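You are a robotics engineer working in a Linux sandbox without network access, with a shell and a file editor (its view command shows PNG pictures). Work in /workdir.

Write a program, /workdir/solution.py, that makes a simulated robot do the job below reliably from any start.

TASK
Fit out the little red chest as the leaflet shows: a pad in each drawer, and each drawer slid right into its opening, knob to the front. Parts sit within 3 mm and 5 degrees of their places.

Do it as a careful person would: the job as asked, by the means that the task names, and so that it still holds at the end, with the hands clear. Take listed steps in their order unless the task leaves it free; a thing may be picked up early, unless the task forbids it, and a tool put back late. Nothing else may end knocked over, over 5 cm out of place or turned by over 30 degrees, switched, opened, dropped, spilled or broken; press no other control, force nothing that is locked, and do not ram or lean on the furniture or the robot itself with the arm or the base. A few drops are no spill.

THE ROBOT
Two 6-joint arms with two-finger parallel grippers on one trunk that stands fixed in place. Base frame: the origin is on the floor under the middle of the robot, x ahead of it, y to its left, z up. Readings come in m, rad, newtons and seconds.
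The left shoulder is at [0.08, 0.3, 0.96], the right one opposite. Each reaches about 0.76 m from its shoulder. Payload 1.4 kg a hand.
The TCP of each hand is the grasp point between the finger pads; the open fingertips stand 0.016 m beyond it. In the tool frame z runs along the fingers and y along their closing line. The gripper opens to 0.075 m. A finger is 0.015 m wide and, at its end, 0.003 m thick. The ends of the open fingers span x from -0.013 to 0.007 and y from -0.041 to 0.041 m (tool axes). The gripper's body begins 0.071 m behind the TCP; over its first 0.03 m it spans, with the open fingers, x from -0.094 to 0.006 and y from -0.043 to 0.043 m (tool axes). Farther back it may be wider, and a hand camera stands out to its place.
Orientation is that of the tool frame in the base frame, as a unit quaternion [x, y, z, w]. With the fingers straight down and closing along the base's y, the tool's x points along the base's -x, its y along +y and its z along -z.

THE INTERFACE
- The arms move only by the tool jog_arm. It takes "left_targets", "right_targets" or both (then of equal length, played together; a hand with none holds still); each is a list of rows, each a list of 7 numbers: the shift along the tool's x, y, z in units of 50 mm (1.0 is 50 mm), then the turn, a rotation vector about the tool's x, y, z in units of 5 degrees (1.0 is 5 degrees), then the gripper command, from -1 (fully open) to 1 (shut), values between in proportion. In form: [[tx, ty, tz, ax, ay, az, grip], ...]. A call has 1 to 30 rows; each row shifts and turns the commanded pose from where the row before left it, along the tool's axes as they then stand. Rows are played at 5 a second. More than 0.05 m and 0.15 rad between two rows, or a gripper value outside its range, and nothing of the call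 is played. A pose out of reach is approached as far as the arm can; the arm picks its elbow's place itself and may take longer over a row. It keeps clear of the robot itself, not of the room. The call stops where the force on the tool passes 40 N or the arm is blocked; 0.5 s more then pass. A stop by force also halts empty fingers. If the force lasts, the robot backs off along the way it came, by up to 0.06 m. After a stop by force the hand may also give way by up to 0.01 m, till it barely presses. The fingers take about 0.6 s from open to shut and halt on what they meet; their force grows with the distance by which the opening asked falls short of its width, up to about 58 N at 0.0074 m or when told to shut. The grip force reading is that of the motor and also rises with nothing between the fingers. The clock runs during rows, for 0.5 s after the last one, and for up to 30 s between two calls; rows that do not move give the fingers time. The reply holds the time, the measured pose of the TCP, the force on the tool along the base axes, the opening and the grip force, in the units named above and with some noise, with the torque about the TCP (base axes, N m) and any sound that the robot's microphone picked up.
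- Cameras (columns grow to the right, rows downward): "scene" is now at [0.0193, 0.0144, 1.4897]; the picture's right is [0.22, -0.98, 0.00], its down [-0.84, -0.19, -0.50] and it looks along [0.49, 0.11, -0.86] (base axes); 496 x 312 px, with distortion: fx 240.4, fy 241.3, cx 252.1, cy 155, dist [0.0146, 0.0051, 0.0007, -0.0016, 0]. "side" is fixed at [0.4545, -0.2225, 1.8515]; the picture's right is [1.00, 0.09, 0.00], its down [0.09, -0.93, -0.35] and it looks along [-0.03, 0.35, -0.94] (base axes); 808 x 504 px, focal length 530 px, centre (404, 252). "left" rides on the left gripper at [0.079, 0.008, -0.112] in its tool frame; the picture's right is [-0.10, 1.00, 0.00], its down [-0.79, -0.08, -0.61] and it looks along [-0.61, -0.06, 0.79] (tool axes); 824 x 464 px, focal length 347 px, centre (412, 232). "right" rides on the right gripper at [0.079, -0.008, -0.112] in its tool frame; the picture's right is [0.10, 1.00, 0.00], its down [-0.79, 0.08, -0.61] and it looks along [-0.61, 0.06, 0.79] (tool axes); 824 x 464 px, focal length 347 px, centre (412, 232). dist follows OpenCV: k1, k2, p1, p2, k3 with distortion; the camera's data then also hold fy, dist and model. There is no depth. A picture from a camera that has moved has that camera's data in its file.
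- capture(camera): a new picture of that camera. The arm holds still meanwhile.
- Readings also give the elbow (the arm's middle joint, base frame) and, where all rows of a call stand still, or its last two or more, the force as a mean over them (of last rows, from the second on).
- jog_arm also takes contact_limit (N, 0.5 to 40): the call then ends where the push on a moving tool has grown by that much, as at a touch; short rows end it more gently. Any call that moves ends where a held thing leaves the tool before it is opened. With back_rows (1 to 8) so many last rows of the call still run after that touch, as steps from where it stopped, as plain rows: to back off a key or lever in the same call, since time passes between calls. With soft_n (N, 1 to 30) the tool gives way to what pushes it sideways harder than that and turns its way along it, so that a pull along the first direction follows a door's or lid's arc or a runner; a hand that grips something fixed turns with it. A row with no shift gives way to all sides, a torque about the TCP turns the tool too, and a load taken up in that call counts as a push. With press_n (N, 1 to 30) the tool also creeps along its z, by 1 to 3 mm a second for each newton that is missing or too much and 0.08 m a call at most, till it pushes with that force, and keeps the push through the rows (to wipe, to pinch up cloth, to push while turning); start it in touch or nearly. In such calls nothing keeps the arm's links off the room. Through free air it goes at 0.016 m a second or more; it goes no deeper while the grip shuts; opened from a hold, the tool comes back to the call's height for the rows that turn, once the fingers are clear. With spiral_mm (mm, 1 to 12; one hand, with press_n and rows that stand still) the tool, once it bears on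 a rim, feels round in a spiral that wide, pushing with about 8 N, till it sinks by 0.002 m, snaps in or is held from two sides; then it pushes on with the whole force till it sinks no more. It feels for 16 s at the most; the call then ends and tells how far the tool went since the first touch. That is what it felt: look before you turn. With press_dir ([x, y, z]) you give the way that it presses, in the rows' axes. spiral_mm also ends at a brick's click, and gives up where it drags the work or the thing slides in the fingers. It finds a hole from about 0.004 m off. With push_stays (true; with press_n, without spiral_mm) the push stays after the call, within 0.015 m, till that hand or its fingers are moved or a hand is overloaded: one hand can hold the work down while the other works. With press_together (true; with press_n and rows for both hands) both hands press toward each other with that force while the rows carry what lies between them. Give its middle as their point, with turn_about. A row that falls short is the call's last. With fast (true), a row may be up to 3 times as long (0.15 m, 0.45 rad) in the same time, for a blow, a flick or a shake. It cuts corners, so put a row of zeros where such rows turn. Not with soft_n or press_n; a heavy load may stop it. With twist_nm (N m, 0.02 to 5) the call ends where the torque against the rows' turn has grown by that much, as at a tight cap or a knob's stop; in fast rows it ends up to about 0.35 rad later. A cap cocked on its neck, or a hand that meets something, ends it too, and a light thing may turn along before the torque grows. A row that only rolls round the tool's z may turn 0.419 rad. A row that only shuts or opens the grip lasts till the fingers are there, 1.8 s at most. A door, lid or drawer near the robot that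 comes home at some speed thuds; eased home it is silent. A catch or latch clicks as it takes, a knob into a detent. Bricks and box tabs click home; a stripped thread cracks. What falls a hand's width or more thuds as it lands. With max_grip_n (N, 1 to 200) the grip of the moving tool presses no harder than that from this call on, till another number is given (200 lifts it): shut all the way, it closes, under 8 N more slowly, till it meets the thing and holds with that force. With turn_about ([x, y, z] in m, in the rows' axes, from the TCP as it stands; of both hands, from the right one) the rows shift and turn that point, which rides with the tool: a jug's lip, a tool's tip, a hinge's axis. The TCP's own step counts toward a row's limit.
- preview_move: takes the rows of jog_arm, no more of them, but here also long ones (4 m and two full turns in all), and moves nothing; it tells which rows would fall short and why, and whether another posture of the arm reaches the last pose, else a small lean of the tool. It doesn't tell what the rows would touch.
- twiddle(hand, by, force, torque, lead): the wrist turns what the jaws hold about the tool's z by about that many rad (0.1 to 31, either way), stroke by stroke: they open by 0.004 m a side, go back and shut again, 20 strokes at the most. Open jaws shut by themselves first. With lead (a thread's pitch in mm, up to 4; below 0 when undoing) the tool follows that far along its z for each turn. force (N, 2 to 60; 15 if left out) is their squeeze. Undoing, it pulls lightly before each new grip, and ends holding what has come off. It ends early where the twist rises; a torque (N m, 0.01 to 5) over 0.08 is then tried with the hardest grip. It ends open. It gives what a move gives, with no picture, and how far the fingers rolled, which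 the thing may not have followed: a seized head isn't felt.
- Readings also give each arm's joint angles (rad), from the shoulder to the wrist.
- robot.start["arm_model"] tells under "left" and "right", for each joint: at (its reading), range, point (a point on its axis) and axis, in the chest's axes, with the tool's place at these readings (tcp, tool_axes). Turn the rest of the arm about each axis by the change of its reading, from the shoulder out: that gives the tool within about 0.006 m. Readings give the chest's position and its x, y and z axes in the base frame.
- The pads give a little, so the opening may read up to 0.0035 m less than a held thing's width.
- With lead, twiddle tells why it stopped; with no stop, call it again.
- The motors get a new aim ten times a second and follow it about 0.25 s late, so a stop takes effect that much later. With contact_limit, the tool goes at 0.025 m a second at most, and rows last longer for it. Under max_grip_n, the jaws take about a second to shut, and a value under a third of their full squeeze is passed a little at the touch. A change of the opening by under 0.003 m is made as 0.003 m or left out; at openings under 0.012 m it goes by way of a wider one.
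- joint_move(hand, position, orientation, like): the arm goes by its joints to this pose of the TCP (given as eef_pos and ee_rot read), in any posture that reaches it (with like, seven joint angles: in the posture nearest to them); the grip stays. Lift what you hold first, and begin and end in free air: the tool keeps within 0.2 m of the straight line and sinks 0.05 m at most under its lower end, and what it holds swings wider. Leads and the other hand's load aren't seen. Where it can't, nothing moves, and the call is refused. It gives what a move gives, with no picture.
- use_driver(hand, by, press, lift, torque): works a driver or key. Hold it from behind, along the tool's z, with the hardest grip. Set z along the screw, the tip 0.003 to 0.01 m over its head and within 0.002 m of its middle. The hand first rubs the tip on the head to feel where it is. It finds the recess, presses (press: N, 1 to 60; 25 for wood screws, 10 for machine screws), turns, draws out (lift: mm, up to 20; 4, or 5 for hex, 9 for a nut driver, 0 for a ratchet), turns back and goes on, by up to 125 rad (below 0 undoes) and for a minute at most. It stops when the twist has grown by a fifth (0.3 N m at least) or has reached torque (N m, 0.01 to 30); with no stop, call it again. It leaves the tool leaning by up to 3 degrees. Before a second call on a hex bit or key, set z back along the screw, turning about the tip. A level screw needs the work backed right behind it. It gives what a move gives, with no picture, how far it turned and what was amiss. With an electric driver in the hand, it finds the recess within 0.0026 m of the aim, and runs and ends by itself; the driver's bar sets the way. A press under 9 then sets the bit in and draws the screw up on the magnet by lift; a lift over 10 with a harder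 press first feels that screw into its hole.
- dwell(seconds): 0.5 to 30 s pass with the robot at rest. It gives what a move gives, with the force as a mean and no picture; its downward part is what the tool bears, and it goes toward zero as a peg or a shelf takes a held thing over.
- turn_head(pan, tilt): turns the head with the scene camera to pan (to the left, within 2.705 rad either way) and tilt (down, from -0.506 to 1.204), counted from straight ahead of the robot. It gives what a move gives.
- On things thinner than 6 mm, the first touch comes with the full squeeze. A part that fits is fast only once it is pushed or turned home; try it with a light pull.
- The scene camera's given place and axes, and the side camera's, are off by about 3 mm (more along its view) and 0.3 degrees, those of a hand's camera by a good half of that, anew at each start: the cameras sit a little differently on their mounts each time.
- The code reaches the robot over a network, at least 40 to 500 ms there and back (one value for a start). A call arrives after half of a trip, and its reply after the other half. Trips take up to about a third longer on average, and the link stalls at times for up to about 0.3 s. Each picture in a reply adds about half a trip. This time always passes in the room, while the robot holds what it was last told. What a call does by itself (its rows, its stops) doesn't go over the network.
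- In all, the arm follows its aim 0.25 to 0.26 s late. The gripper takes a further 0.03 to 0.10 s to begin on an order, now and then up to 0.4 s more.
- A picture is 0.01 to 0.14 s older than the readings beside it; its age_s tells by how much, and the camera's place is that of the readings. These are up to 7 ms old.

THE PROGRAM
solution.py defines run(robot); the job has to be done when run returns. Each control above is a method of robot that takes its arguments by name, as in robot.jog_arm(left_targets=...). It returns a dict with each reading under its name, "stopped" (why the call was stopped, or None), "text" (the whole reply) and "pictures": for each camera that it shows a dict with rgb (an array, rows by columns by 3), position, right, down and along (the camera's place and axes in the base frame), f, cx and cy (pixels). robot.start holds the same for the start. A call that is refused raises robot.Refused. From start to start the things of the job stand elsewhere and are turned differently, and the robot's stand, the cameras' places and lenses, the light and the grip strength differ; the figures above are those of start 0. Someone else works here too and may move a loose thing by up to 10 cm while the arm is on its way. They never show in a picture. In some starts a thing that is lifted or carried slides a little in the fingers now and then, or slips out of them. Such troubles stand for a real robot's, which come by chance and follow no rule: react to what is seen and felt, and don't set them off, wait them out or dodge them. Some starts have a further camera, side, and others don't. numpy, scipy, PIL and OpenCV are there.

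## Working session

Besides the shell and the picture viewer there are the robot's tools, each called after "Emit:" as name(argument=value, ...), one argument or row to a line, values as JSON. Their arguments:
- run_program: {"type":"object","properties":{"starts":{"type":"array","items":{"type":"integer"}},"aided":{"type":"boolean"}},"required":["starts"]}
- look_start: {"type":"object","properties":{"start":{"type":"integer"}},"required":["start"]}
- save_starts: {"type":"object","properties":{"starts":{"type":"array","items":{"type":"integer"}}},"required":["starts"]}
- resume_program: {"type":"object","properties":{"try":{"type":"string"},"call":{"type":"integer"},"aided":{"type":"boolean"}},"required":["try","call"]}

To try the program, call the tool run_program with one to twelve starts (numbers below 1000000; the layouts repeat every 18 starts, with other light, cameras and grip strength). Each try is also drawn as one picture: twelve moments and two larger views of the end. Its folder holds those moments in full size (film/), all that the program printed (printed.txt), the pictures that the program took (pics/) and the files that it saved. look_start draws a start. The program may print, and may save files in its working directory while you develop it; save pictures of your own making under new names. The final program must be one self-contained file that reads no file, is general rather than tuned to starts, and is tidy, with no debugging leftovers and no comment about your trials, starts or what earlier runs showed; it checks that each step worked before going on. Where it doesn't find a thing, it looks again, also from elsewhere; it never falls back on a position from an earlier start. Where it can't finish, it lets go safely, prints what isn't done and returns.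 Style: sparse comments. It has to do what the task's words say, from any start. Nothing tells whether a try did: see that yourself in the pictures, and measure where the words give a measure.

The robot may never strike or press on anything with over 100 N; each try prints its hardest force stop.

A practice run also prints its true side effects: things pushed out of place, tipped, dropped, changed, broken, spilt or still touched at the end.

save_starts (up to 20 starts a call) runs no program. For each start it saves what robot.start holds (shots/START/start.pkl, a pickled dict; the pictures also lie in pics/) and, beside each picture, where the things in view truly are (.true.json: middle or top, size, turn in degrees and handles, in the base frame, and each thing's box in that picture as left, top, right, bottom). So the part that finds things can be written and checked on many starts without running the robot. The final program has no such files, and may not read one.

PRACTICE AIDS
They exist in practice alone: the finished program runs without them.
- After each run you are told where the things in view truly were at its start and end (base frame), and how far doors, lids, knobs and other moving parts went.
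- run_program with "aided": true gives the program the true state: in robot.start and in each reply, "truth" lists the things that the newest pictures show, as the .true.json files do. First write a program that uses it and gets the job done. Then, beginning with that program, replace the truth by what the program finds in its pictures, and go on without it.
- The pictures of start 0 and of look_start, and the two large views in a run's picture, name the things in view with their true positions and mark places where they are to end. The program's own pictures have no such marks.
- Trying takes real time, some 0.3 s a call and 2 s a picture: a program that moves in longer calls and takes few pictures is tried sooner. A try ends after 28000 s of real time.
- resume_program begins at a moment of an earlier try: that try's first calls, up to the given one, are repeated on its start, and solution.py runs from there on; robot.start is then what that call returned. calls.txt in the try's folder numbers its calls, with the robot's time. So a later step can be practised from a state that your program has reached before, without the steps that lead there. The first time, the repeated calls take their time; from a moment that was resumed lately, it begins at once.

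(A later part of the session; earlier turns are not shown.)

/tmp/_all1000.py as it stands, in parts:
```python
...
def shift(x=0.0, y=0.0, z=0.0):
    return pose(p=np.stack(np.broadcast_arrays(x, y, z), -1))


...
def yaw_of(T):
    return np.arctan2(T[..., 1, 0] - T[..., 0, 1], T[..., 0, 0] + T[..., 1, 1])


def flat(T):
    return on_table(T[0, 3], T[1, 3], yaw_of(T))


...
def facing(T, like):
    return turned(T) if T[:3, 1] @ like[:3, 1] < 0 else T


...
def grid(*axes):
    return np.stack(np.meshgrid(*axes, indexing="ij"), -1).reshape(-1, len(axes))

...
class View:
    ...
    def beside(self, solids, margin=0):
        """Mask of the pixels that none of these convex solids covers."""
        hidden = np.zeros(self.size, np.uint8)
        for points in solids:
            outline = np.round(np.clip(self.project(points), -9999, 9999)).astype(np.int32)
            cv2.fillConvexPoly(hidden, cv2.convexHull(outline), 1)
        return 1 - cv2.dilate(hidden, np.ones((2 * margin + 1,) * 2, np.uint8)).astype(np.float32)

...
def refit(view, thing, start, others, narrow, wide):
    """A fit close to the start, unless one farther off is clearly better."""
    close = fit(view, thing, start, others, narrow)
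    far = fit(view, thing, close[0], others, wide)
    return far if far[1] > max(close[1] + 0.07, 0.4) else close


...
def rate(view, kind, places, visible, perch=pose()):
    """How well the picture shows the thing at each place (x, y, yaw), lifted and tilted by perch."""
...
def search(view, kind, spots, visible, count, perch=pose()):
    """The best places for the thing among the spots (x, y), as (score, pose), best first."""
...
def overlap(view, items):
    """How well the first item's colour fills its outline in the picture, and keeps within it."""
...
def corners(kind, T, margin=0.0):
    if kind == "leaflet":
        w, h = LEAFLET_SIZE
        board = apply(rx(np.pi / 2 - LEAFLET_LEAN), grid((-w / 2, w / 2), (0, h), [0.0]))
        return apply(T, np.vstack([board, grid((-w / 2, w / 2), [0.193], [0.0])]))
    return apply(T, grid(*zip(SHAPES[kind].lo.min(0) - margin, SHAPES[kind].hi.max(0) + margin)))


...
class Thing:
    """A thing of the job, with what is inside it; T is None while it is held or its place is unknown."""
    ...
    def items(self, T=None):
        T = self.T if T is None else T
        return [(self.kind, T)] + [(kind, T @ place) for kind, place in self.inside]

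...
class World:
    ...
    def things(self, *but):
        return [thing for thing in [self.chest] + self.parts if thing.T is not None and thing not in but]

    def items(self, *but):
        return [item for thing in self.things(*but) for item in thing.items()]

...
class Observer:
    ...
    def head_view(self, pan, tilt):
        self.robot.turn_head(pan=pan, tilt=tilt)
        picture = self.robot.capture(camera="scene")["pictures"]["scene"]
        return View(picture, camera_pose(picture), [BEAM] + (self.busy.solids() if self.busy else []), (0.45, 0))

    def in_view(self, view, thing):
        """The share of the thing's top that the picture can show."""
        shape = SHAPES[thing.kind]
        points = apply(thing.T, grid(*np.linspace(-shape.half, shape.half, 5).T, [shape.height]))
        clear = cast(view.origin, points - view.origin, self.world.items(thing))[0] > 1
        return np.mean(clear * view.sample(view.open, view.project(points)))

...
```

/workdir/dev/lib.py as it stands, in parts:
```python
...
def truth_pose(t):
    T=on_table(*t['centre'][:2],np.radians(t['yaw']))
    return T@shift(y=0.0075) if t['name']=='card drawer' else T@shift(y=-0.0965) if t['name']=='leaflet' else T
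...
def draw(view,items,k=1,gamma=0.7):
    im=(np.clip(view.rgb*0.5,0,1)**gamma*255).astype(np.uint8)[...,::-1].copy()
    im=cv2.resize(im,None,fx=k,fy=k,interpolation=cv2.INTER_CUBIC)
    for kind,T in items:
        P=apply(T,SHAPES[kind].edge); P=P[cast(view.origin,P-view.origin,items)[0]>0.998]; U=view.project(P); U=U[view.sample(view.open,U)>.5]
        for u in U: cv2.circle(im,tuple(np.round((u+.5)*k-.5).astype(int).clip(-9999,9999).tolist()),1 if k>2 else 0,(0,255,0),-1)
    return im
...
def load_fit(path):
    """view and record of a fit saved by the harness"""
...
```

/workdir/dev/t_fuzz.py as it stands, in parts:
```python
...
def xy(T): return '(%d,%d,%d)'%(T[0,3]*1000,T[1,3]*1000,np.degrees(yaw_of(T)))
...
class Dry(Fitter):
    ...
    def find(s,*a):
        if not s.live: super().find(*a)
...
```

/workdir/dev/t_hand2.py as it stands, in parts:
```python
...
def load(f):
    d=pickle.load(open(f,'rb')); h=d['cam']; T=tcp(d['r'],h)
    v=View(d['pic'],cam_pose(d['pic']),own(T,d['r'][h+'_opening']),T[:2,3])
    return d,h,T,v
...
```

```bash
cd /workdir/dev; cat > t_210.py <<'EOF'
from t_fuzz import *
import json
n=12
class R2(Rob):
    def __init__(s,n):
        super().__init__(n)
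        j=sorted(glob.glob('../runs/027_start210/pics/*_scene.json'))[1]; d=json.load(open(j))
        s.pic=dict(d,rgb=cv2.imread(j[:-4]+'png')[...,::-1])
f=Dry(R2(n)); f.acts=[]; f.rng=np.random.default_rng(0); w=f.world
for a in f.arms: a.q=a.aim=PARK.copy()
view=f.head_view(*HEAD[0])
f.find(view,LEVEL)
for thing in w.things():
    T, support, _ = fit(view, thing, flat(thing.T), w.items(thing), LEVEL)
    score = rate(view, thing.kind, np.array([[*T[:2, 3], yaw_of(T)]]), view.open)[0]
    print(thing.kind,xy(thing.T),xy(T),'%.2f %.2f inview %.2f'%(support,score,f.in_view(view,thing)))
im=draw(view,w.items(),4); m=cv2.resize(view.open,None,fx=4,fy=4,interpolation=0); im[...,2][m<0.5]=120
cv2.imwrite('a.png',im[300:1248,500:1600])
EOF
python t_210.py
```

```text
chest (404,43,128) (404,43,128) 0.77 0.95 inview 1.00
teal (215,-139,44) (209,-134,45) 0.39 0.48 inview 0.80
yellow (528,93,14) (528,93,13) 0.56 0.80 inview 1.00
pink (525,-124,39) (525,-124,40) 0.75 0.89 inview 1.00
purple (653,214,17) (653,214,17) 0.56 0.94 inview 1.00
black (633,-39,146) (633,-39,146) 0.86 1.02 inview 1.00
black (333,-221,110) (333,-221,110) 0.80 1.04 inview 1.00
cream (385,-116,31) (384,-116,31) 0.75 0.92 inview 1.00
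cream (746,46,60) (746,46,60) 0.73 0.95 inview 1.00
```

View /workdir/dev/a.png

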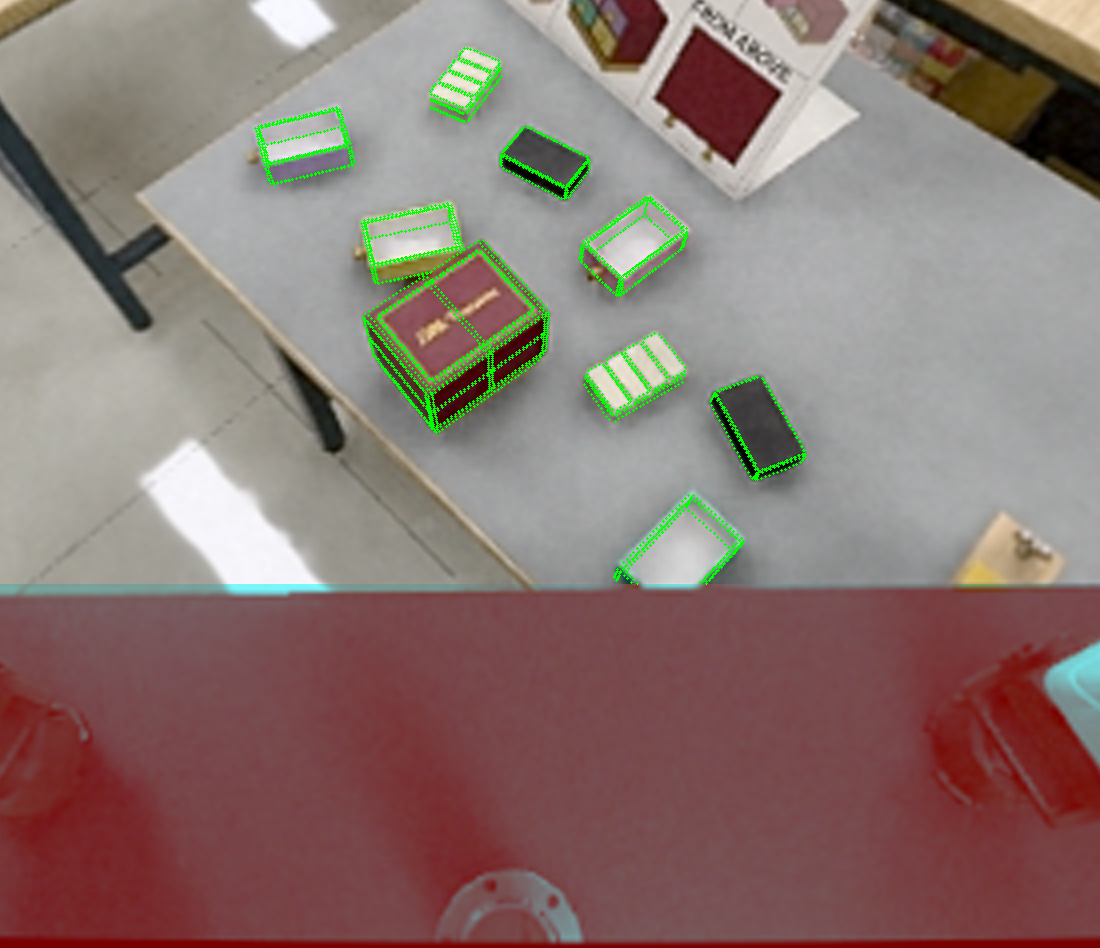

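```bash
cd /workdir/dev; grep -vE "^      fit|in-hand|^    miss|^    lodging|^    out" ../runs/027_start203/log.txt | cut -c1-150 | head -120
```

```text
cwd /workdir/runs/027_start203 [[0.436, 0.078, 0.785]]
   6 seek purple last (658,206,28)
    survey 8 chest None > (438,79,71) | chest(436,78,71 z45)
    survey 8 teal None > (265,-249,-39) | drawer(262,-250,-39 z15)
    survey 8 yellow None > (593,130,-111) | drawer(593,130,-110 z15)
    survey 8 pink None > (310,-114,-169) | drawer(308,-112,-169 z15)
    survey 8 purple None > (670,203,29) | drawer(659,206,-152 z15)
    survey 8 black None > (504,-308,47) | brooch(501,-309,-133 z11)
    survey 8 black None > (630,-47,88) | brooch(629,-40,-109 z11)
    survey 8 cream None > (527,-145,102) | ring(521,-146,-79 z11)
    survey 8 cream None > (714,15,28) | ring(712,14,-154 z11)
   8 find_front 
    measure 11 chest [0.82 0.35 0.82 0.81] (438,79,71) > (437,79,71) | chest(436,78,71 z45)
    contrast 0.14349794 24 20
    survey 17 yellow (593,130,-111) > (594,130,-112) | drawer(593,130,-110 z15)
    survey 17 purple (670,203,29) > (660,208,-152) | drawer(659,206,-152 z15)
  17 pick right black (504,-308,47) g9
    measure 20 black [0.76 0.76 0.07] (504,-308,47) > (504,-309,47) | brooch(501,-309,-133 z11)
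  27 fill right teal (265,-249,-39)
    measure 29 teal [0.73 0.73 0.28] (265,-249,-39) > (265,-252,-39) | drawer(262,-250,-39 z15)
    measure 38 teal [0.76 0.76 0.12] (265,-252,-39) > (268,-249,-39) | drawer(267,-244,-38 z15) brooch(268,-244,-38 z14)
  48 seek purple last (660,208,-152)
    survey 82 purple (660,208,-152) > None | drawer(593,130,-110 z15) drawer(659,206,-152 z15)
    survey 82 black (630,-47,88) > (630,-47,89) | brooch(629,-40,-109 z11)
    survey 90 purple None > (660,208,-152) | drawer(659,206,-152 z15)
    survey 90 black (630,-47,89) > (631,-40,75) | brooch(629,-40,-109 z11)
  90 pick left yellow (594,130,-112) g4
    measure 93 yellow [0.74 0.74 0.32] (594,130,-112) > (594,131,-110) | drawer(593,130,-110 z15)
  99 put left (558,163,-175)
 121 seek purple last (660,208,-152)
    survey 129 yellow (560,163,-175) > (563,168,-179) | drawer(564,169,-175 z15)
    survey 129 purple (660,208,-152) > (658,205,-152) | drawer(659,206,-152 z15)
 129 drag left purple (658,205,-152)>(667,106,-152)  lean 0.6
    measure 132 purple [0.55 0.55 0.4  0.55 0.55] (658,205,-152) > (658,208,-152) | drawer(659,206,-152 z15)
    survey 150 purple (667,106,-152) > (694,105,180) | drawer(694,106,-179 z15)
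 150 pick left yellow (563,168,-179) g0
    measure 158 yellow [0.12 0.7  0.1 ] (563,168,-179) > (610,144,-177) | drawer(612,149,-177 z15)
   !! pick the yellow part has moved
    survey 164 purple (694,105,180) > (694,82,-1) | 
 164 drag left yellow (610,144,-177)>(554,194,-177)  lean 0.4
    measure 169 yellow [0.61 0.61 0.18 0.6  0.61] (610,144,-177) > (611,147,-177) | drawer(612,149,-177 z15)
    survey 185 yellow (554,194,-177) > (572,195,-173) | drawer(574,195,-175 z15)
    survey 185 purple (694,82,-1) > (694,105,-0) | drawer(694,106,-179 z15)
 185 drag left black (631,-40,75)>(632,-79,109)  lean 0.5
    measure 194 black [0.81 0.81 0.38] (631,-40,75) > (628,-43,72) | brooch(629,-40,-109 z11)
    survey 209 black (632,-79,109) > (631,-80,88) | brooch(629,-81,-93 z11)
 209 push left (437,79,71) stroke 7 x2 hand 15 > (397,22,39)
    measure 212 chest [0.8  0.8  0.36] (437,79,71) > (437,78,71) | chest(436,78,71 z45)
    survey 224 chest (397,20,39) > (403,21,36) | chest(400,20,36 z45)
 224 pick right cream (527,-145,102) g8
    measure 227 cream [0.57 0.57 0.16 0.57 0.57] (527,-145,102) > (522,-146,101) | ring(521,-146,-79 z11)
 234 put right (549,-214,147)
    survey 244 cream (549,-215,146) > (550,-205,149) | ring(546,-207,-33 z11)
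 244 pick right teal (268,-249,-39) g5
    measure 247 teal [0.76 0.75 0.27] (268,-249,-39) > (269,-248,-39) | drawer(267,-244,-38 z15) brooch(268,-244,-38 z14)
 254 put right (280,-262,-10)
 265 pick right teal (279,-262,-10) g0
    measure 270 teal [0.77 0.77 0.32] (279,-262,-10) > (280,-263,-10) | drawer(276,-259,-9 z15) brooch(277,-258,-9 z14)
 277 slide right cell 0 side 1 (403,21,36)
    measure 279 chest [0.71 0.71 0.29] (403,21,36) > (406,19,37) | chest(400,20,36 z45)
 303 poke right cell 0 style 0
    measure 308 chest [0.68 0.68 0.23] (402,24,34) > (402,24,33) | chest(398,24,33 z45) drawer(395,-28,33 z35) brooch(395,-28,33 z34)
    measure 318 chest [0.65 0.65 0.18] (402,24,33) > (403,24,33) | chest(398,24,33 z45) drawer(374,4,33 z35) brooch(373,4,33 z34)
 323 poke right cell 0 style 0
    measure 327 chest [0.61 0.61 0.21 0.61 0.61] (403,24,33) > (403,24,33) | chest(398,24,33 z45) drawer(374,4,33 z35) brooch(373,4,33 z34)
    measure 332 chest [0.62 0.62 0.09 0.62 0.62] (403,24,33) > (403,24,33) | chest(398,24,33 z45) drawer(373,5,33 z35) brooch(373,5,34 z34)
 337 pick right black (631,-80,88) g10
    measure 341 black [0.56 0.56 0.19 0.56 0.56] (631,-80,88) > (630,-78,87) | brooch(629,-81,-93 z11)
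 350 put right (335,-256,43)
 362 pick left black (334,-256,44) g10
    measure 367 black [0.74 0.74 0.36] (334,-256,44) > (335,-258,44) | brooch(335,-257,-136 z11)
 379 fill left yellow (572,195,-173)
    measure 387 yellow [0.77 0.77 0.31] (572,195,-173) > (571,193,-175) | drawer(574,195,-175 z15)
    measure 401 yellow [0.77 0.77 0.33] (571,193,-175) > (571,188,-174) | brooch(573,186,-175 z14) drawer(574,186,-175 z15)
 407 pick left yellow (571,188,-174) g0
    measure 415 yellow [0.8  0.8  0.31] (571,188,-174) > (571,186,-175) | brooch(573,186,-175 z14) drawer(574,186,-175 z15)
 427 put left (352,-251,-156)
 442 pick right yellow (352,-253,-156) g0
    measure 445 yellow [0.83 0.83 0.3 ] (352,-253,-156) > (351,-248,-156) | brooch(349,-249,-157 z14) drawer(349,-250,-157 z15)
 451 slide right cell 1 side 1 (403,24,33)
    measure 454 chest [0.68 0.18 0.13] (403,24,33) > (403,21,33) | chest(398,24,33 z45) drawer(373,5,33 z35) brooch(373,5,34 z34)
 471 poke right cell 1 style 0
    measure 477 chest [0.73 0.18 0.73 0.73] (405,22,33) > (403,22,34) | chest(398,25,33 z45) drawer(373,5,33 z35) brooch(445,8,32 z34) drawer(446,7,32
    measure 487 chest [0.73 0.73 0.4  0.73] (403,22,34) > (404,22,33) | chest(398,25,33 z45) drawer(373,5,33 z35) brooch(425,39,33 z34) drawer(426,38,
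 492 poke right cell 1 style 0
    measure 496 chest [0.7  0.28 0.71 0.22] (404,22,33) > (404,22,33) | chest(398,25,33 z45) drawer(373,5,33 z35) brooch(425,39,33 z34) drawer(426,38,
    measure 507 chest [0.71 0.27 0.71 0.71] (404,22,33) > (404,22,33) | chest(398,25,33 z45) drawer(373,5,33 z35) brooch(425,39,33 z34) drawer(425,39,
 512 pick right cream (550,-205,149) g8
    measure 515 cream [0.6  0.6  0.17 0.6  0.6 ] (550,-205,149) > (549,-209,148) | ring(546,-207,-33 z11)
 523 fill right pink (310,-114,-169)
    measure 525 pink [0.69 0.69 0.3 ] (310,-114,-169) > (312,-116,-168) | drawer(308,-112,-169 z15)
    measure 534 pink [0.71 0.71 0.3 ] (312,-116,-168) > (314,-125,-168) | drawer(311,-123,-169 z15) ring(311,-123,11 z14)
 539 pick left pink (314,-125,-168) g0
    measure 548 pink [0.82 0.82 0.33] (314,-125,-168) > (313,-124,-169) | drawer(311,-123,-169 z15) ring(311,-123,11 z14)
 555 put left (318,-179,-145)
    survey 572 pink (317,-180,-145) > (319,-173,-149) | drawer(314,-175,-145 z15) ring(314,-175,35 z14)
 572 pick right pink (319,-173,-149) g0
    measure 575 pink [0.81 0.81 0.32] (319,-173,-149) > (315,-169,-144) | drawer(314,-175,-145 z15) ring(314,-175,35 z14)
 581 slide right cell 2 side 1 (404,22,33)
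    measure 585 chest [0.67 0.67 0.29] (404,22,33) > (403,23,33) | chest(398,25,33 z45) drawer(373,5,33 z35) brooch(425,39,33 z34) drawer(425,39,33 z3
 607 poke right cell 2 style 0
    measure 611 chest [0.74 0.74 0.28] (404,26,33) > (403,26,33) | chest(397,25,32 z45) drawer(372,6,33 z35) brooch(424,39,32 z34) drawer(425,39,32 z3
    measure 621 chest [0.67 0.67 0.05] (403,26,33) > (403,25,33) | chest(397,25,32 z45) drawer(372,6,33 z35) brooch(424,39,32 z34) drawer(425,39,32 z3
 626 poke right cell 1 style 0
    measure 630 chest [0.68 0.17 0.08 0.68] (403,25,33) > (404,26,33) | chest(397,25,32 z45) drawer(372,6,33 z35) brooch(424,39,32 z34) drawer(425,39,
    measure 641 chest [0.69 0.5  0.7  0.7 ] (404,26,33) > (403,25,33) | chest(397,25,32 z45) drawer(372,6,33 z35) brooch(424,39,32 z34) drawer(425,39,
 646 poke right cell 2 style 0
    measure 650 chest [0.67 0.67 0.04] (403,25,33) > (403,26,33) | chest(397,25,32 z45) drawer(372,6,33 z35) brooch(424,39,32 z34) drawer(425,39,32 z3
    measure 657 chest [0.66 0.66 0.03] (403,26,33) > (403,25,33) | chest(397,25,32 z45) drawer(372,6,33 z35) brooch(424,39,32 z34) drawer(425,39,32 z3
 662 drag left purple (694,105,-0)>(581,218,-0)  lean 0.6
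    measure 670 purple [0.28 0.25 0.28 0.27 0.28 0.27 0.28 0.24 0.19 0.19 0.15 0.08 0.4  0.03 0.19 0.18 0.27 0.2  0.28 0.26 0.2  0.19 0.12 0.1  0.15 0
 0.05] (694,105,-0) > None | drawer(694,106,-179 z15)
   !! drag the purple part isn't where it was
    survey 677 purple None > (694,104,-0) | drawer(694,106,-179 z15)
 677 drag left purple (694,104,-0)>(581,218,-0)  lean 0.6
    measure 685 purple [0.52 0.29 0.52 0.53 0.52 0.52] (694,104,-0) > (695,106,0) | drawer(694,106,-179 z15)
 710 seek purple last (581,218,-0)
    survey 736 purple (581,218,-0) > None | drawer(630,168,-107 z28 t90)
 747 seek purple last (630,150,0)
    survey 750 purple None > (634,159,-28) | drawer(630,168,-107 z28 t90)
```

View /workdir/runs/027_start205/v0117_teal.jpg

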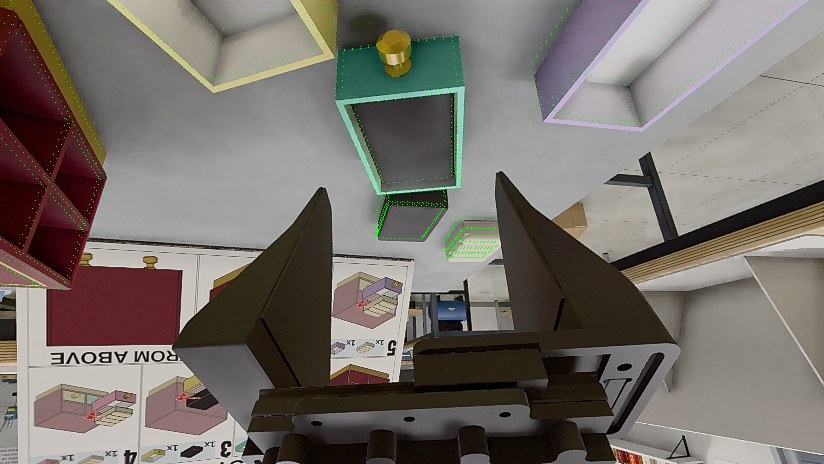

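```bash
cd /workdir/dev; grep -vE "^      fit|in-hand|^    miss|^    lodging|^    out" ../runs/027_start203/log.txt | cut -c1-130 | sed -n '121,200p' | grep -v "^ 0\.\|^  0" | head -70; ls ../runs/027_start203/v06[78]* ../runs/027_start203/v*cream* | tr '\n' ' '
```

```text
 750 level purple 634.1 158.7 767.2 / -21.4 -87.6 -21.9
 750 topple left purple 634.1 158.7 767.2 / -21.4 -87.6 -21.9
    survey 761 purple None > (666,121,63) | 
 761 drag left cream (714,15,28)>(615,6,28) pinch lean 0.9
    measure 765 cream [0.33 0.34 0.16 0.35 0.34 0.35 0.14 0.14 0.09 0.24 0.37 0.06 0.2  0.2  0.14 0.23 0.22 0.17 0.34 0.32 0.17 0.
   !! drag the cream part isn't where it was
    survey 771 cream None > (715,13,27) | ring(712,13,-154 z11)
 771 drag left cream (715,13,27)>(615,5,27) pinch lean 0.9
    measure 779 cream [0.35 0.34 0.12 0.35 0.35 0.35 0.08 0.2  0.08 0.14 0.14 0.09 0.19 0.19 0.24 0.15 0.24 0.42 0.12 0.11 0.12 0.
   !! drag the cream part isn't where it was
    survey 786 cream None > (715,13,28) | ring(712,13,-154 z11)
 786 drag left cream (715,13,28)>(615,4,28) pinch lean 0.9
    measure 794 cream [0.34 0.34 0.12 0.34 0.33 0.34 0.15 0.15 0.1  0.35 0.08 0.17 0.18 0.2  0.26 0.22 0.23 0.19 0.34 0.31 0.11 0.
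   !! drag the cream part isn't where it was
    survey 801 cream None > (715,13,27) | ring(712,13,-154 z11)
 801 drag left cream (715,13,27)>(615,5,27) pinch lean 0.9
    measure 809 cream [0.44 0.41 0.13 0.45 0.44 0.45 0.23 0.22 0.18 0.   0.15 0.16 0.17 0.16 0.14 0.27 0.17 0.14 0.08 0.27 0.31 0.
   !! drag the cream part isn't where it was
    survey 816 cream None > (715,13,25) | ring(712,13,-154 z11)
 816 drag left cream (715,13,25)>(615,9,25) pinch lean 0.9
    measure 825 cream [0.33 0.35 0.16 0.33 0.36 0.34 0.35 0.16 0.18 0.3  0.52 0.   0.18 0.09 0.25 0.2  0.27 0.21 0.19 0.36 0.14 0.
   !! drag the cream part isn't where it was
    survey 832 cream None > (715,14,28) | ring(712,13,-154 z11)
 832 drag left cream (715,14,28)>(616,4,28) pinch lean 0.9
    measure 836 cream [0.33 0.23 0.3  0.31 0.34 0.33 0.34 0.13 0.11 0.08 0.14 0.1  0.16 0.17 0.16 0.12 0.13 0.16 0.18 0.14 0.   0.
   !! drag the cream part isn't where it was
    survey 842 cream None > (715,13,28) | ring(712,13,-154 z11)
 842 drag left cream (715,13,28)>(615,4,28) pinch lean 0.9
    measure 847 cream [0.31 0.14 0.11 0.22 0.3  0.32 0.14 0.13 0.25 0.15 0.19 0.17 0.13 0.21 0.13 0.2  0.39 0.22 0.12 0.24 0.14 0.
   !! drag the cream part isn't where it was
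    survey 854 cream None > (715,13,27) | ring(712,13,-154 z11)
 854 drag left cream (715,13,27)>(615,5,27) pinch lean 0.9
    measure 862 cream [0.36 0.35 0.14 0.34 0.35 0.35 0.17 0.13 0.16 0.09 0.32 0.2  0.18 0.23 0.25 0.25 0.16 0.21 0.11 0.31 0.1  0.
   !! drag the cream part isn't where it was
    survey 869 cream None > (715,13,28) | ring(712,13,-154 z11)
 869 drag left cream (715,13,28)>(615,4,28) pinch lean 0.9
    measure 873 cream [0.31 0.3  0.12 0.31 0.3  0.3  0.25 0.12 0.23 0.08 0.12 0.16 0.09 0.14 0.23 0.19 0.25 0.16 0.1  0.08 0.06 0.
   !! drag the cream part isn't where it was
    survey 879 cream None > (715,13,27) | ring(712,13,-154 z11)
 879 drag left cream (715,13,27)>(585,3,27) pinch lean 0.9
    measure 883 cream [0.33 0.3  0.13 0.34 0.29 0.3  0.13 0.18 0.12 0.18 0.11 0.19 0.16 0.25 0.21 0.1  0.12 0.13 0.29 0.25 0.19 0.
   !! drag the cream part isn't where it was
    survey 889 cream None > (715,13,25) | ring(712,13,-154 z11)
 889 drag left cream (715,13,25)>(615,8,25) pinch lean 0.9
    measure 897 cream [0.35 0.32 0.13 0.36 0.35 0.31 0.15 0.17 0.19 0.18 0.1  0.23 0.19 0.16 0.13 0.14 0.13 0.44 0.1  0.3  0.25 0.
   !! drag the cream part isn't where it was
    survey 904 cream None > (715,13,25) | ring(712,13,-154 z11)
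 904 drag left cream (715,13,25)>(615,9,25) pinch lean 0.9
    measure 913 cream [0.3  0.13 0.11 0.14 0.3  0.31 0.16 0.1  0.55 0.35 0.09 0.15 0.15 0.11 0.16 0.25 0.18 0.14 0.18 0.3  0.09 0.
   !! drag the cream part isn't where it was
      play 915 6 lag [ 5. -4. 18.] at [647.  16. 799.] q3 0.60
    survey 921 purple (666,121,63) > (658,143,151) | drawer(659,143,153 z15)
    survey 921 cream None > (715,13,28) | ring(712,13,-154 z11)
 921 drag left purple (658,143,151)>(581,3,151)  lean 0.6
    measure 929 purple [0.67 0.68 0.68] (658,143,151) > (659,145,153) | drawer(659,143,153 z15)
      play 937 60 lag [ -9.  -3. -15.] at [584. -31. 769.] q3 1.18
      play 938 2 lag [ -9.  -3. -15.] at [584. -31. 769.] q3 1.18
    survey 946 purple (581,3,151) > (580,-10,171) | drawer(580,-12,171 z15)
 946 drag left cream (715,13,28)>(638,77,28) pinch lean 0.9
    measure 950 cream [0.35 0.28 0.31 0.36 0.35 0.35 0.32 0.15 0.18 0.43 0.13 0.16 0.18 0.17 0.18 0.17 0.17 0.22 0.44 0.15 0.26 0.
   !! drag the cream part isn't where it was
    survey 956 cream None > (715,13,26) | ring(712,13,-154 z11)
 956 drag left cream (715,13,26)>(617,99,26) pinch lean 0.9
    measure 960 cream [0.36 0.35 0.12 0.35 0.36 0.36 0.35 0.11 0.13 0.14 0.13 0.14 0.21 0.11 0.2  0.2  0.13 0.27 0.37 0.15 0.18 0.
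   !! drag the cream part isn't where it was
    survey 966 cream None > (715,13,25) | ring(712,13,-154 z11)
 966 drag left cream (715,13,25)>(618,100,25) pinch lean 0.9
    measure 970 cream [0.38 0.38 0.14 0.36 0.37 0.37 0.38 0.1  0.18 0.31 0.15 0.18 0.15 0.17 0.2  0.21 0.13 0.1  0.13 0.13 0.19 0.
   !! drag the cream part isn't where it was
    survey 976 cream None > (715,13,27) | ring(712,13,-154 z11)
../runs/027_start203/v0227_cream.jpg ../runs/027_start203/v0234_sqcream.jpg ../runs/027_start203/v0236_sqcream.jpg ../runs/027_start203/v0515_cream.jpg ../runs/027_start203/v0523_sqcream.jpg ../runs/027_start203/v0525_sqcream.jpg ../runs/027_start203/v0527_sqcream.jpg ../runs/027_start203/v0670_purple.jpg ../runs/027_start203/v0685_purple.jpg ../runs/027_start203/v0765_cream.jpg ../runs/027_start203/v0779_cream.jpg ../runs/027_start203/v0794_cream.jpg ../runs/027_start203/v0809_cream.jpg ../runs/027_start203/v0825_cream.jpg ../runs/027_start203/v0836_cream.jpg ../runs/027_start203/v0847_cream.jpg ../runs/027_start203/v0862_cream.jpg ../runs/027_start203/v0873_cream.jpg ../runs/027_start203/v0883_cream.jpg ../runs/027_start203/v0897_cream.jpg ../runs/027_start203/v0913_cream.jpg ../runs/027_start203/v0950_cream.jpg ../runs/027_start203/v0960_cream.jpg ../runs/027_start203/v0970_cream.jpg ../runs/027_start203/v0980_cream.jpg ../runs/027_start203/v1005_cream.jpg 
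```

```bash
cd /workdir/dev; cat sheet2.py; R=../runs/027_start203; python - <<'EOF'
import cv2,numpy as np
R='../runs/027_start203/'
ims=[cv2.imread(R+f)[0:330,150:680] for f in ('v0670_purple.jpg','v0765_cream.jpg','v0809_cream.jpg','v0950_cream.jpg')]
cv2.imwrite('a.png',cv2.resize(np.vstack([np.hstack(ims[:2]),np.hstack(ims[2:])]),None,fx=1.4,fy=1.4,interpolation=cv2.INTER_CUBIC))
EOF
```

```text
import sys,glob,cv2,numpy as np
# sheet2.py cols scale crop(x0,y0,x1,y1 or -) files...
cols=int(sys.argv[1]); k=float(sys.argv[2]); crop=None if sys.argv[3]=='-' else list(map(int,sys.argv[3].split(',')))
ims=[]
for f in sys.argv[4:]:
    im=cv2.imread(f)
    if crop: im=im[crop[1]:crop[3],crop[0]:crop[2]]
    im=cv2.resize(im,None,fx=k,fy=k,interpolation=cv2.INTER_AREA if k<1 else cv2.INTER_CUBIC)
    if im.shape!=(ims or [im])[0].shape: im=cv2.resize(im,ims[0].shape[1::-1])
    cv2.putText(im,f.split('/')[-1][:-4],(3,14),0,0.45,(0,255,255),1); ims.append(im)
while len(ims)%cols: ims.append(ims[0]*0)
cv2.imwrite('/workdir/dev/a.png',np.vstack([np.hstack(ims[i:i+cols]) for i in range(0,len(ims),cols)]))
```

View /workdir/dev/a.png

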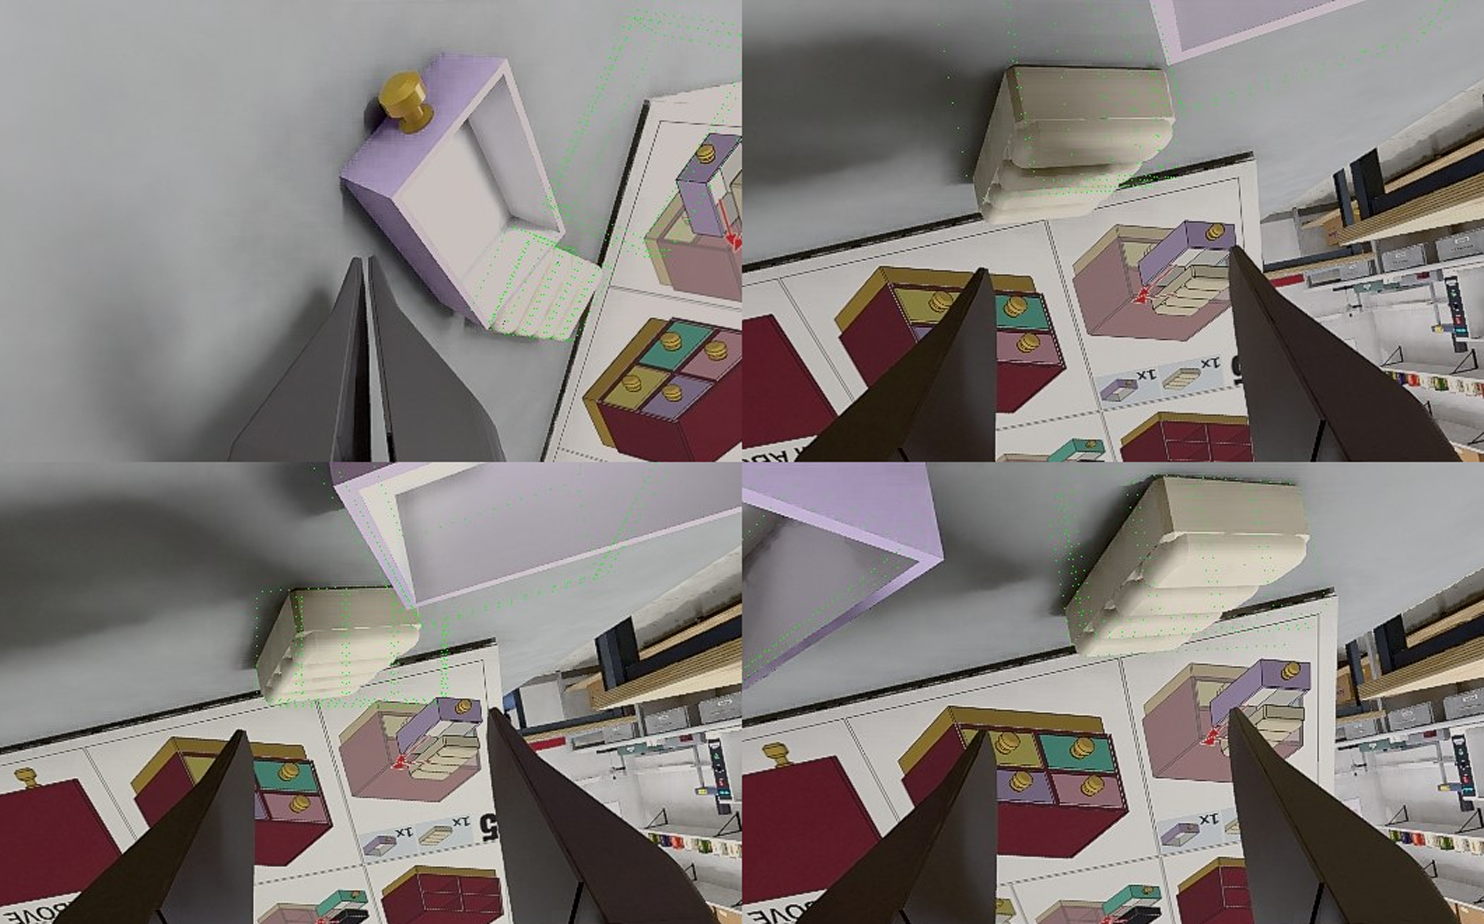

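```bash
cd /workdir/dev; cat > t_conf.py <<'EOF'
from lib import *
import re
NAMES={'chest':'drawer chest case','black':'brooch pad','cream':'ring pad'}
rng=np.random.default_rng(0); rows=[]
folders=sorted(glob.glob('/workdir/runs/02[57]_start*'))[int(sys.argv[1])::2]
for folder in folders:
    for line in open(folder+'/log.txt'):
        m=re.match(r'    measure (\d+) (\w+) \[([^\]\n]*)',line)
        if not m: continue
        n,kind=int(m[1]),m[2]; sup=[float(x) for x in m[3].split()]
        if not sup or (max(sup[:5])>0.62 and rng.random()>0.12): continue
        f=f'{folder}/f{n:04d}_{kind}.pkl'
        if not os.path.exists(f): continue
        view,d=load_fit(f); th=Thing(kind); th.inside=d['inside']; others=d['others']
        cands=[t for t in d['truth'] or [] if t['name']==NAMES.get(kind,'card drawer') and t['tilt']<3]
        if not cands: continue
        t=min(cands,key=lambda t:np.linalg.norm(np.array(t['centre'])-d['start'][:3,3])); G=truth_pose(t)
        if np.linalg.norm(G[:3,3]-d['start'][:3,3])>0.06: continue
        twins=[corners(*i) for i in others if i[0]==kind]
        spots=G[:2,3]+grid(*[np.linspace(-0.11,0.11,23)]*2)
        found=search(view,kind,spots,view.open*view.beside(twins),2)
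        starts=[G]+[facing(T,G) for _,T in found]
        fits=[fit(view,th,T,others,ROUGH) for T in starts]
        T,s,_=max(fits,key=lambda f:f[1]); 
        if s<0.65: T,s,_=refit(view,th,T,others,NEAR,ROUGH)
        o=overlap(view,th.items(T)+others); e=gap(T,G)
        rows.append(('P',f,kind,s,o,e[0],e[1]))
        for k in range(3):
            a=rng.uniform(0,6.28); r=rng.uniform(0.025,0.1); B=shift(r*np.cos(a),r*np.sin(a))@G@rz(rng.normal()*0.4)
            Tn,sn,_=fit(view,th,B,others,ROUGH)
            if gap(Tn,T)[0]>0.01: rows.append(('N',f,kind,sn,overlap(view,th.items(Tn)+others),*gap(Tn,T)))
        for Tn,sn,_ in fits:
            if gap(Tn,T)[0]>0.008 or gap(Tn,T)[1]>0.15: rows.append(('M',f,kind,sn,overlap(view,th.items(Tn)+others),*gap(Tn,T)))
pickle.dump(rows,open(f'conf{sys.argv[1]}.pkl','wb'))
EOF
export OMP_NUM_THREADS=1; time (python t_conf.py 0 & python t_conf.py 1; wait)
python - <<'EOF'
import pickle,numpy as np,cv2
rows=pickle.load(open('conf0.pkl','rb'))+pickle.load(open('conf1.pkl','rb'))
im=np.full((1000,1500,3),255,np.uint8)
groups={'chest':0,'black':1,'cream':2,'teal':3,'yellow':3,'pink':4,'purple':5}
for k,g in groups.items(): cv2.putText(im,k,(g%3*500+10+(80 if k=='yellow' else 0),g//3*500+20),0,0.6,(0,0,0),1)
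for g in range(6):
    for v in np.arange(0,1.01,0.2):
        x0,y0=g%3*500,g//3*500; cv2.line(im,(x0+int(v*480),y0),(x0+int(v*480),y0+480),(220,220,220)); cv2.line(im,(x0,y0+int(v*480)),(x0+480,y0+int(v*480)),(220,220,220))
for c,f,k,s,o,e,a in rows:
    g=groups[k]; cv2.circle(im,(g%3*500+int(s*480),g//3*500+480-int(o*480)),3,{'P':(0,160,0) if e<0.015 and a<0.12 else (255,0,0),'N':(0,0,255),'M':(0,160,255)}[c],-1)
cv2.imwrite('a.png',im); print(len(rows))
EOF
```

```text
903
real	1m24.298s
user	2m34.422s
sys	0m1.271s
```

View /workdir/dev/a.png

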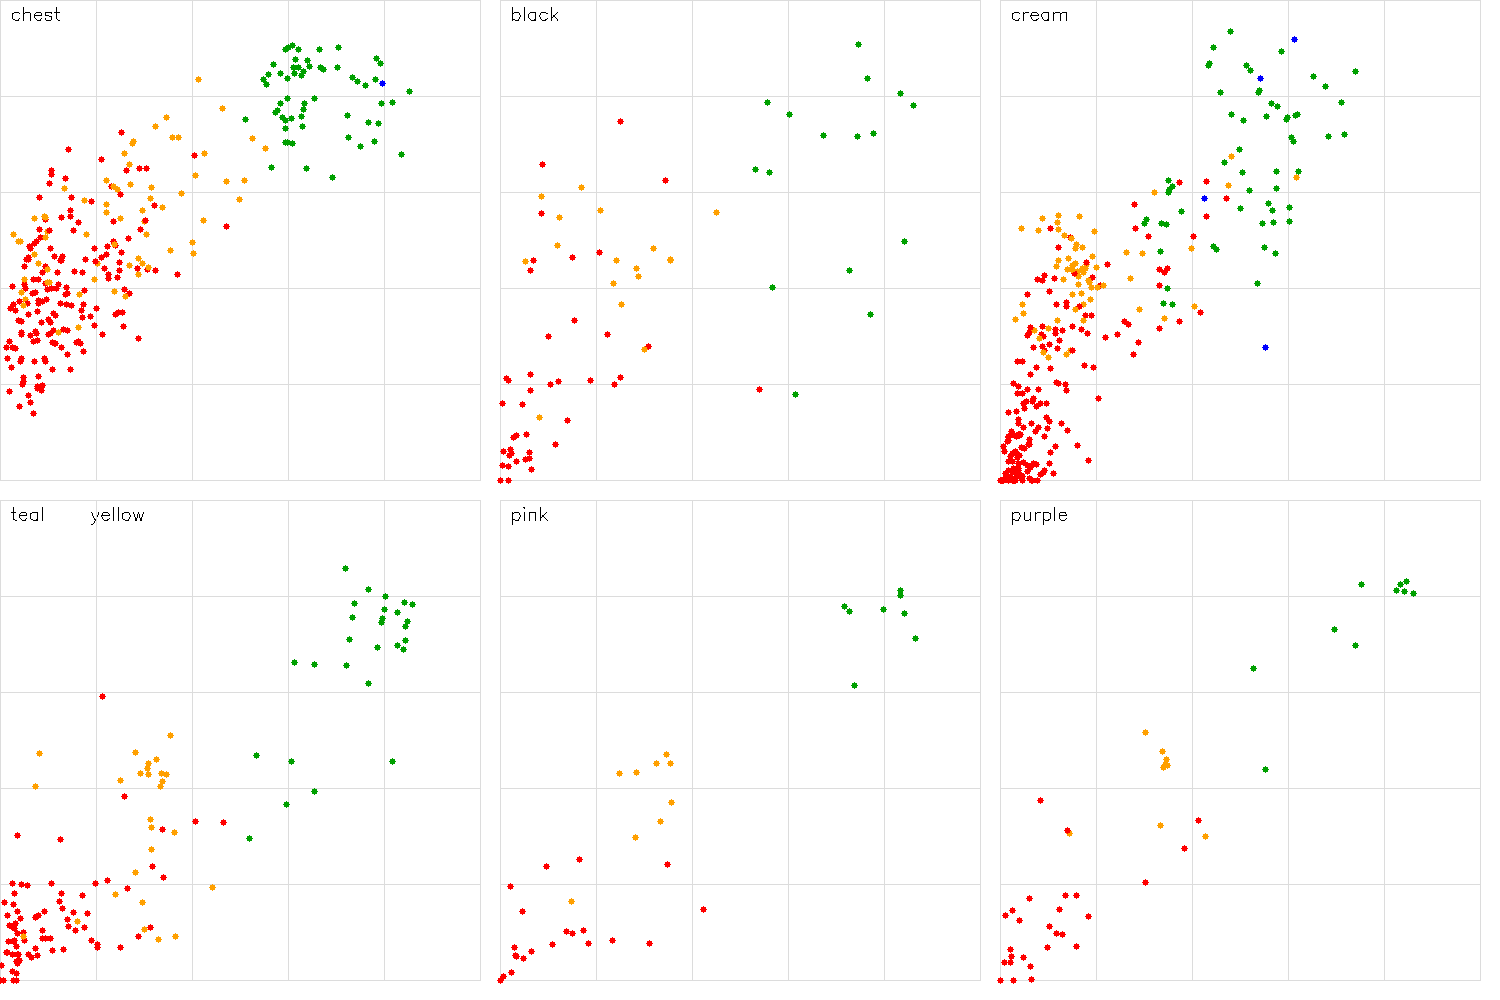

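```bash
cd /workdir/dev; python - <<'EOF'
from lib import *
rows=pickle.load(open('conf0.pkl','rb'))+pickle.load(open('conf1.pkl','rb'))
out=[]
for c,f,k,s,o,e,a in rows:
    if c=='P' and (k=='cream' or s<0.6 and k!='chest'):
        d=pickle.load(open(f,'rb')); v=d['T'][:3,3]-d['start'][:3,3]-(0,0,0.011); out.append((k,v[2]/np.linalg.norm(v),np.linalg.norm(v),s,o,e*1000,np.degrees(a),f[14:]))
for r in sorted(out): print('%s el %.2f d %.2f s %.2f o %.2f err %.0f %.0f %s'%r)
ims=[]
for f in ('f0765_cream','f0950_cream'):
    view,d=load_fit(f'../runs/027_start203/{f}.pkl'); G=truth_pose([t for t in d['truth'] if t['name']=='ring pad' and t['centre'][0]>0.7][0])
    T,s,_=fit(view,Thing('cream'),G,d['others'],ROUGH); ims.append(draw(view,[('cream',T)],3)[0:600,900:1700])
cv2.imwrite('a.png',np.hstack(ims))
EOF
```

```text
black el 0.43 d 0.14 s 0.57 o 0.40 err 7 1 027_start201/f0321_black.pkl
black el 0.47 d 0.19 s 0.56 o 0.64 err 5 0 027_start203/f0341_black.pkl
black el 0.79 d 0.21 s 0.53 o 0.65 err 2 1 027_start201/f0115_black.pkl
black el 0.99 d 0.19 s 0.56 o 0.79 err 3 2 027_start201/f0016_black.pkl
cream el 0.16 d 0.12 s 0.34 o 0.48 err 6 1 027_start203/f0847_cream.pkl
cream el 0.19 d 0.22 s 0.45 o 0.49 err 6 1 027_start203/f0809_cream.pkl
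cream el 0.19 d 0.19 s 0.55 o 0.28 err 14 11 027_start203/f0825_cream.pkl
cream el 0.21 d 0.10 s 0.30 o 0.54 err 8 2 027_start203/f0913_cream.pkl
cream el 0.23 d 0.17 s 0.34 o 0.54 err 6 1 027_start203/f0883_cream.pkl
cream el 0.23 d 0.17 s 0.36 o 0.37 err 6 1 027_start203/f0862_cream.pkl
cream el 0.24 d 0.16 s 0.38 o 0.56 err 4 0 027_start203/f0970_cream.pkl
cream el 0.25 d 0.17 s 0.36 o 0.61 err 4 1 027_start203/f0960_cream.pkl
cream el 0.25 d 0.17 s 0.35 o 0.60 err 4 1 027_start203/f0950_cream.pkl
cream el 0.26 d 0.16 s 0.35 o 0.63 err 6 1 027_start203/f0779_cream.pkl
cream el 0.27 d 0.14 s 0.35 o 0.53 err 5 1 027_start203/f0836_cream.pkl
cream el 0.32 d 0.19 s 0.55 o 0.49 err 8 1 025_start120/f0176_cream.pkl
cream el 0.32 d 0.13 s 0.35 o 0.40 err 6 1 027_start203/f0765_cream.pkl
cream el 0.32 d 0.12 s 0.35 o 0.61 err 6 1 027_start203/f0897_cream.pkl
cream el 0.32 d 0.12 s 0.34 o 0.37 err 7 1 027_start203/f0794_cream.pkl
cream el 0.34 d 0.17 s 0.52 o 0.61 err 10 1 025_start125/f0062_cream.pkl
cream el 0.35 d 0.18 s 0.50 o 0.57 err 3 1 025_start113/f0095_cream.pkl
cream el 0.36 d 0.17 s 0.44 o 0.87 err 11 2 027_start201/f0054_cream.pkl
cream el 0.36 d 0.17 s 0.57 o 0.47 err 13 2 027_start215/f0061_cream.pkl
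cream el 0.37 d 0.16 s 0.54 o 0.41 err 4 1 027_start198/f0437_cream.pkl
cream el 0.39 d 0.15 s 0.30 o 0.55 err 7 1 027_start203/f0873_cream.pkl
cream el 0.40 d 0.16 s 0.43 o 0.87 err 12 2 027_start201/f0044_cream.pkl
cream el 0.42 d 0.15 s 0.45 o 0.48 err 1 1 027_start203/f1005_cream.pkl
cream el 0.43 d 0.13 s 0.43 o 0.59 err 17 4 027_start207/f0389_cream.pkl
cream el 0.43 d 0.26 s 0.46 o 0.81 err 3 1 027_start203/f0980_cream.pkl
cream el 0.47 d 0.19 s 0.60 o 0.54 err 1 1 027_start202/f0088_cream.pkl
cream el 0.47 d 0.15 s 0.58 o 0.61 err 3 1 027_start206/f0353_cream.pkl
cream el 0.47 d 0.14 s 0.57 o 0.56 err 9 1 025_start108/f0437_cream.pkl
cream el 0.47 d 0.14 s 0.50 o 0.69 err 7 0 025_start125/f0379_cream.pkl
cream el 0.48 d 0.17 s 0.51 o 0.64 err 6 1 027_start207/f0423_cream.pkl
cream el 0.49 d 0.17 s 0.44 o 0.90 err 12 2 027_start201/f0065_cream.pkl
cream el 0.49 d 0.19 s 0.55 o 0.54 err 6 1 025_start112/f0084_cream.pkl
cream el 0.50 d 0.18 s 0.56 o 0.58 err 6 1 025_start120/f0486_cream.pkl
cream el 0.51 d 0.17 s 0.58 o 0.64 err 11 1 027_start215/f0350_cream.pkl
cream el 0.52 d 0.17 s 0.60 o 0.57 err 5 1 027_start202/f0431_cream.pkl
cream el 0.53 d 0.25 s 0.52 o 0.86 err 9 1 027_start201/f0075_cream.pkl
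cream el 0.53 d 0.16 s 0.48 o 0.94 err 2 1 027_start201/f0526_cream.pkl
cream el 0.53 d 0.16 s 0.62 o 0.65 err 2 0 027_start198/f0458_cream.pkl
cream el 0.54 d 0.17 s 0.55 o 0.76 err 4 1 025_start124/f0320_cream.pkl
cream el 0.54 d 0.16 s 0.58 o 0.78 err 7 0 025_start111/f0520_cream.pkl
cream el 0.55 d 0.16 s 0.47 o 0.66 err 7 1 027_start207/f0289_cream.pkl
cream el 0.56 d 0.20 s 0.56 o 0.79 err 7 1 025_start111/f0062_cream.pkl
cream el 0.56 d 0.16 s 0.62 o 0.76 err 2 0 025_start124/f0204_cream.pkl
cream el 0.56 d 0.16 s 0.61 o 0.71 err 6 1 027_start215/f0278_cream.pkl
cream el 0.57 d 0.16 s 0.48 o 0.76 err 4 0 027_start207/f0075_cream.pkl
cream el 0.57 d 0.16 s 0.60 o 0.76 err 2 1 025_start125/f0301_cream.pkl
cream el 0.58 d 0.16 s 0.61 o 0.72 err 6 1 025_start110/f0290_cream.pkl
cream el 0.58 d 0.16 s 0.60 o 0.75 err 6 1 027_start203/f0515_cream.pkl
cream el 0.59 d 0.16 s 0.57 o 0.54 err 2 1 027_start203/f0227_cream.pkl
cream el 0.70 d 0.17 s 0.54 o 0.84 err 20 4 027_start207/f0404_cream.pkl
cream el 0.72 d 0.17 s 0.59 o 0.89 err 6 1 025_start120/f0320_cream.pkl
cream el 0.72 d 0.17 s 0.65 o 0.84 err 2 1 025_start111/f0110_cream.pkl
cream el 0.73 d 0.17 s 0.51 o 0.86 err 4 1 027_start201/f0446_cream.pkl
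cream el 0.73 d 0.22 s 0.62 o 0.76 err 6 2 027_start198/f0375_cream.pkl
cream el 0.74 d 0.19 s 0.61 o 0.92 err 18 2 027_start209/f0044_cream.pkl
cream el 0.77 d 0.18 s 0.54 o 0.81 err 2 1 027_start201/f0191_cream.pkl
cream el 0.78 d 0.18 s 0.72 o 0.72 err 3 1 027_start202/f0362_cream.pkl
cream el 0.79 d 0.18 s 0.68 o 0.82 err 6 1 025_start123/f0378_cream.pkl
cream el 0.79 d 0.18 s 0.71 o 0.79 err 5 1 027_start209/f0255_cream.pkl
cream el 0.84 d 0.17 s 0.68 o 0.72 err 12 1 025_start118/f0487_cream.pkl
cream el 0.90 d 0.16 s 0.51 o 0.75 err 5 1 027_start198/f0393_cream.pkl
cream el 0.90 d 0.19 s 0.74 o 0.85 err 9 1 025_start108/f0535_cream.pkl
cream el 0.99 d 0.19 s 0.54 o 0.81 err 13 2 025_start118/f0527_cream.pkl
purple el 0.63 d 0.20 s 0.53 o 0.65 err 6 2 027_start203/f0685_purple.pkl
purple el 0.93 d 0.18 s 0.55 o 0.44 err 4 6 027_start203/f0132_purple.pkl
yellow el 0.92 d 0.20 s 0.60 o 0.37 err 8 1 027_start209/f0165_yellow.pkl
yellow el 0.92 d 0.27 s 0.53 o 0.47 err 3 1 027_start209/f0158_yellow.pkl
yellow el 0.95 d 0.25 s 0.52 o 0.30 err 7 1 025_start118/f0278_yellow.pkl
```

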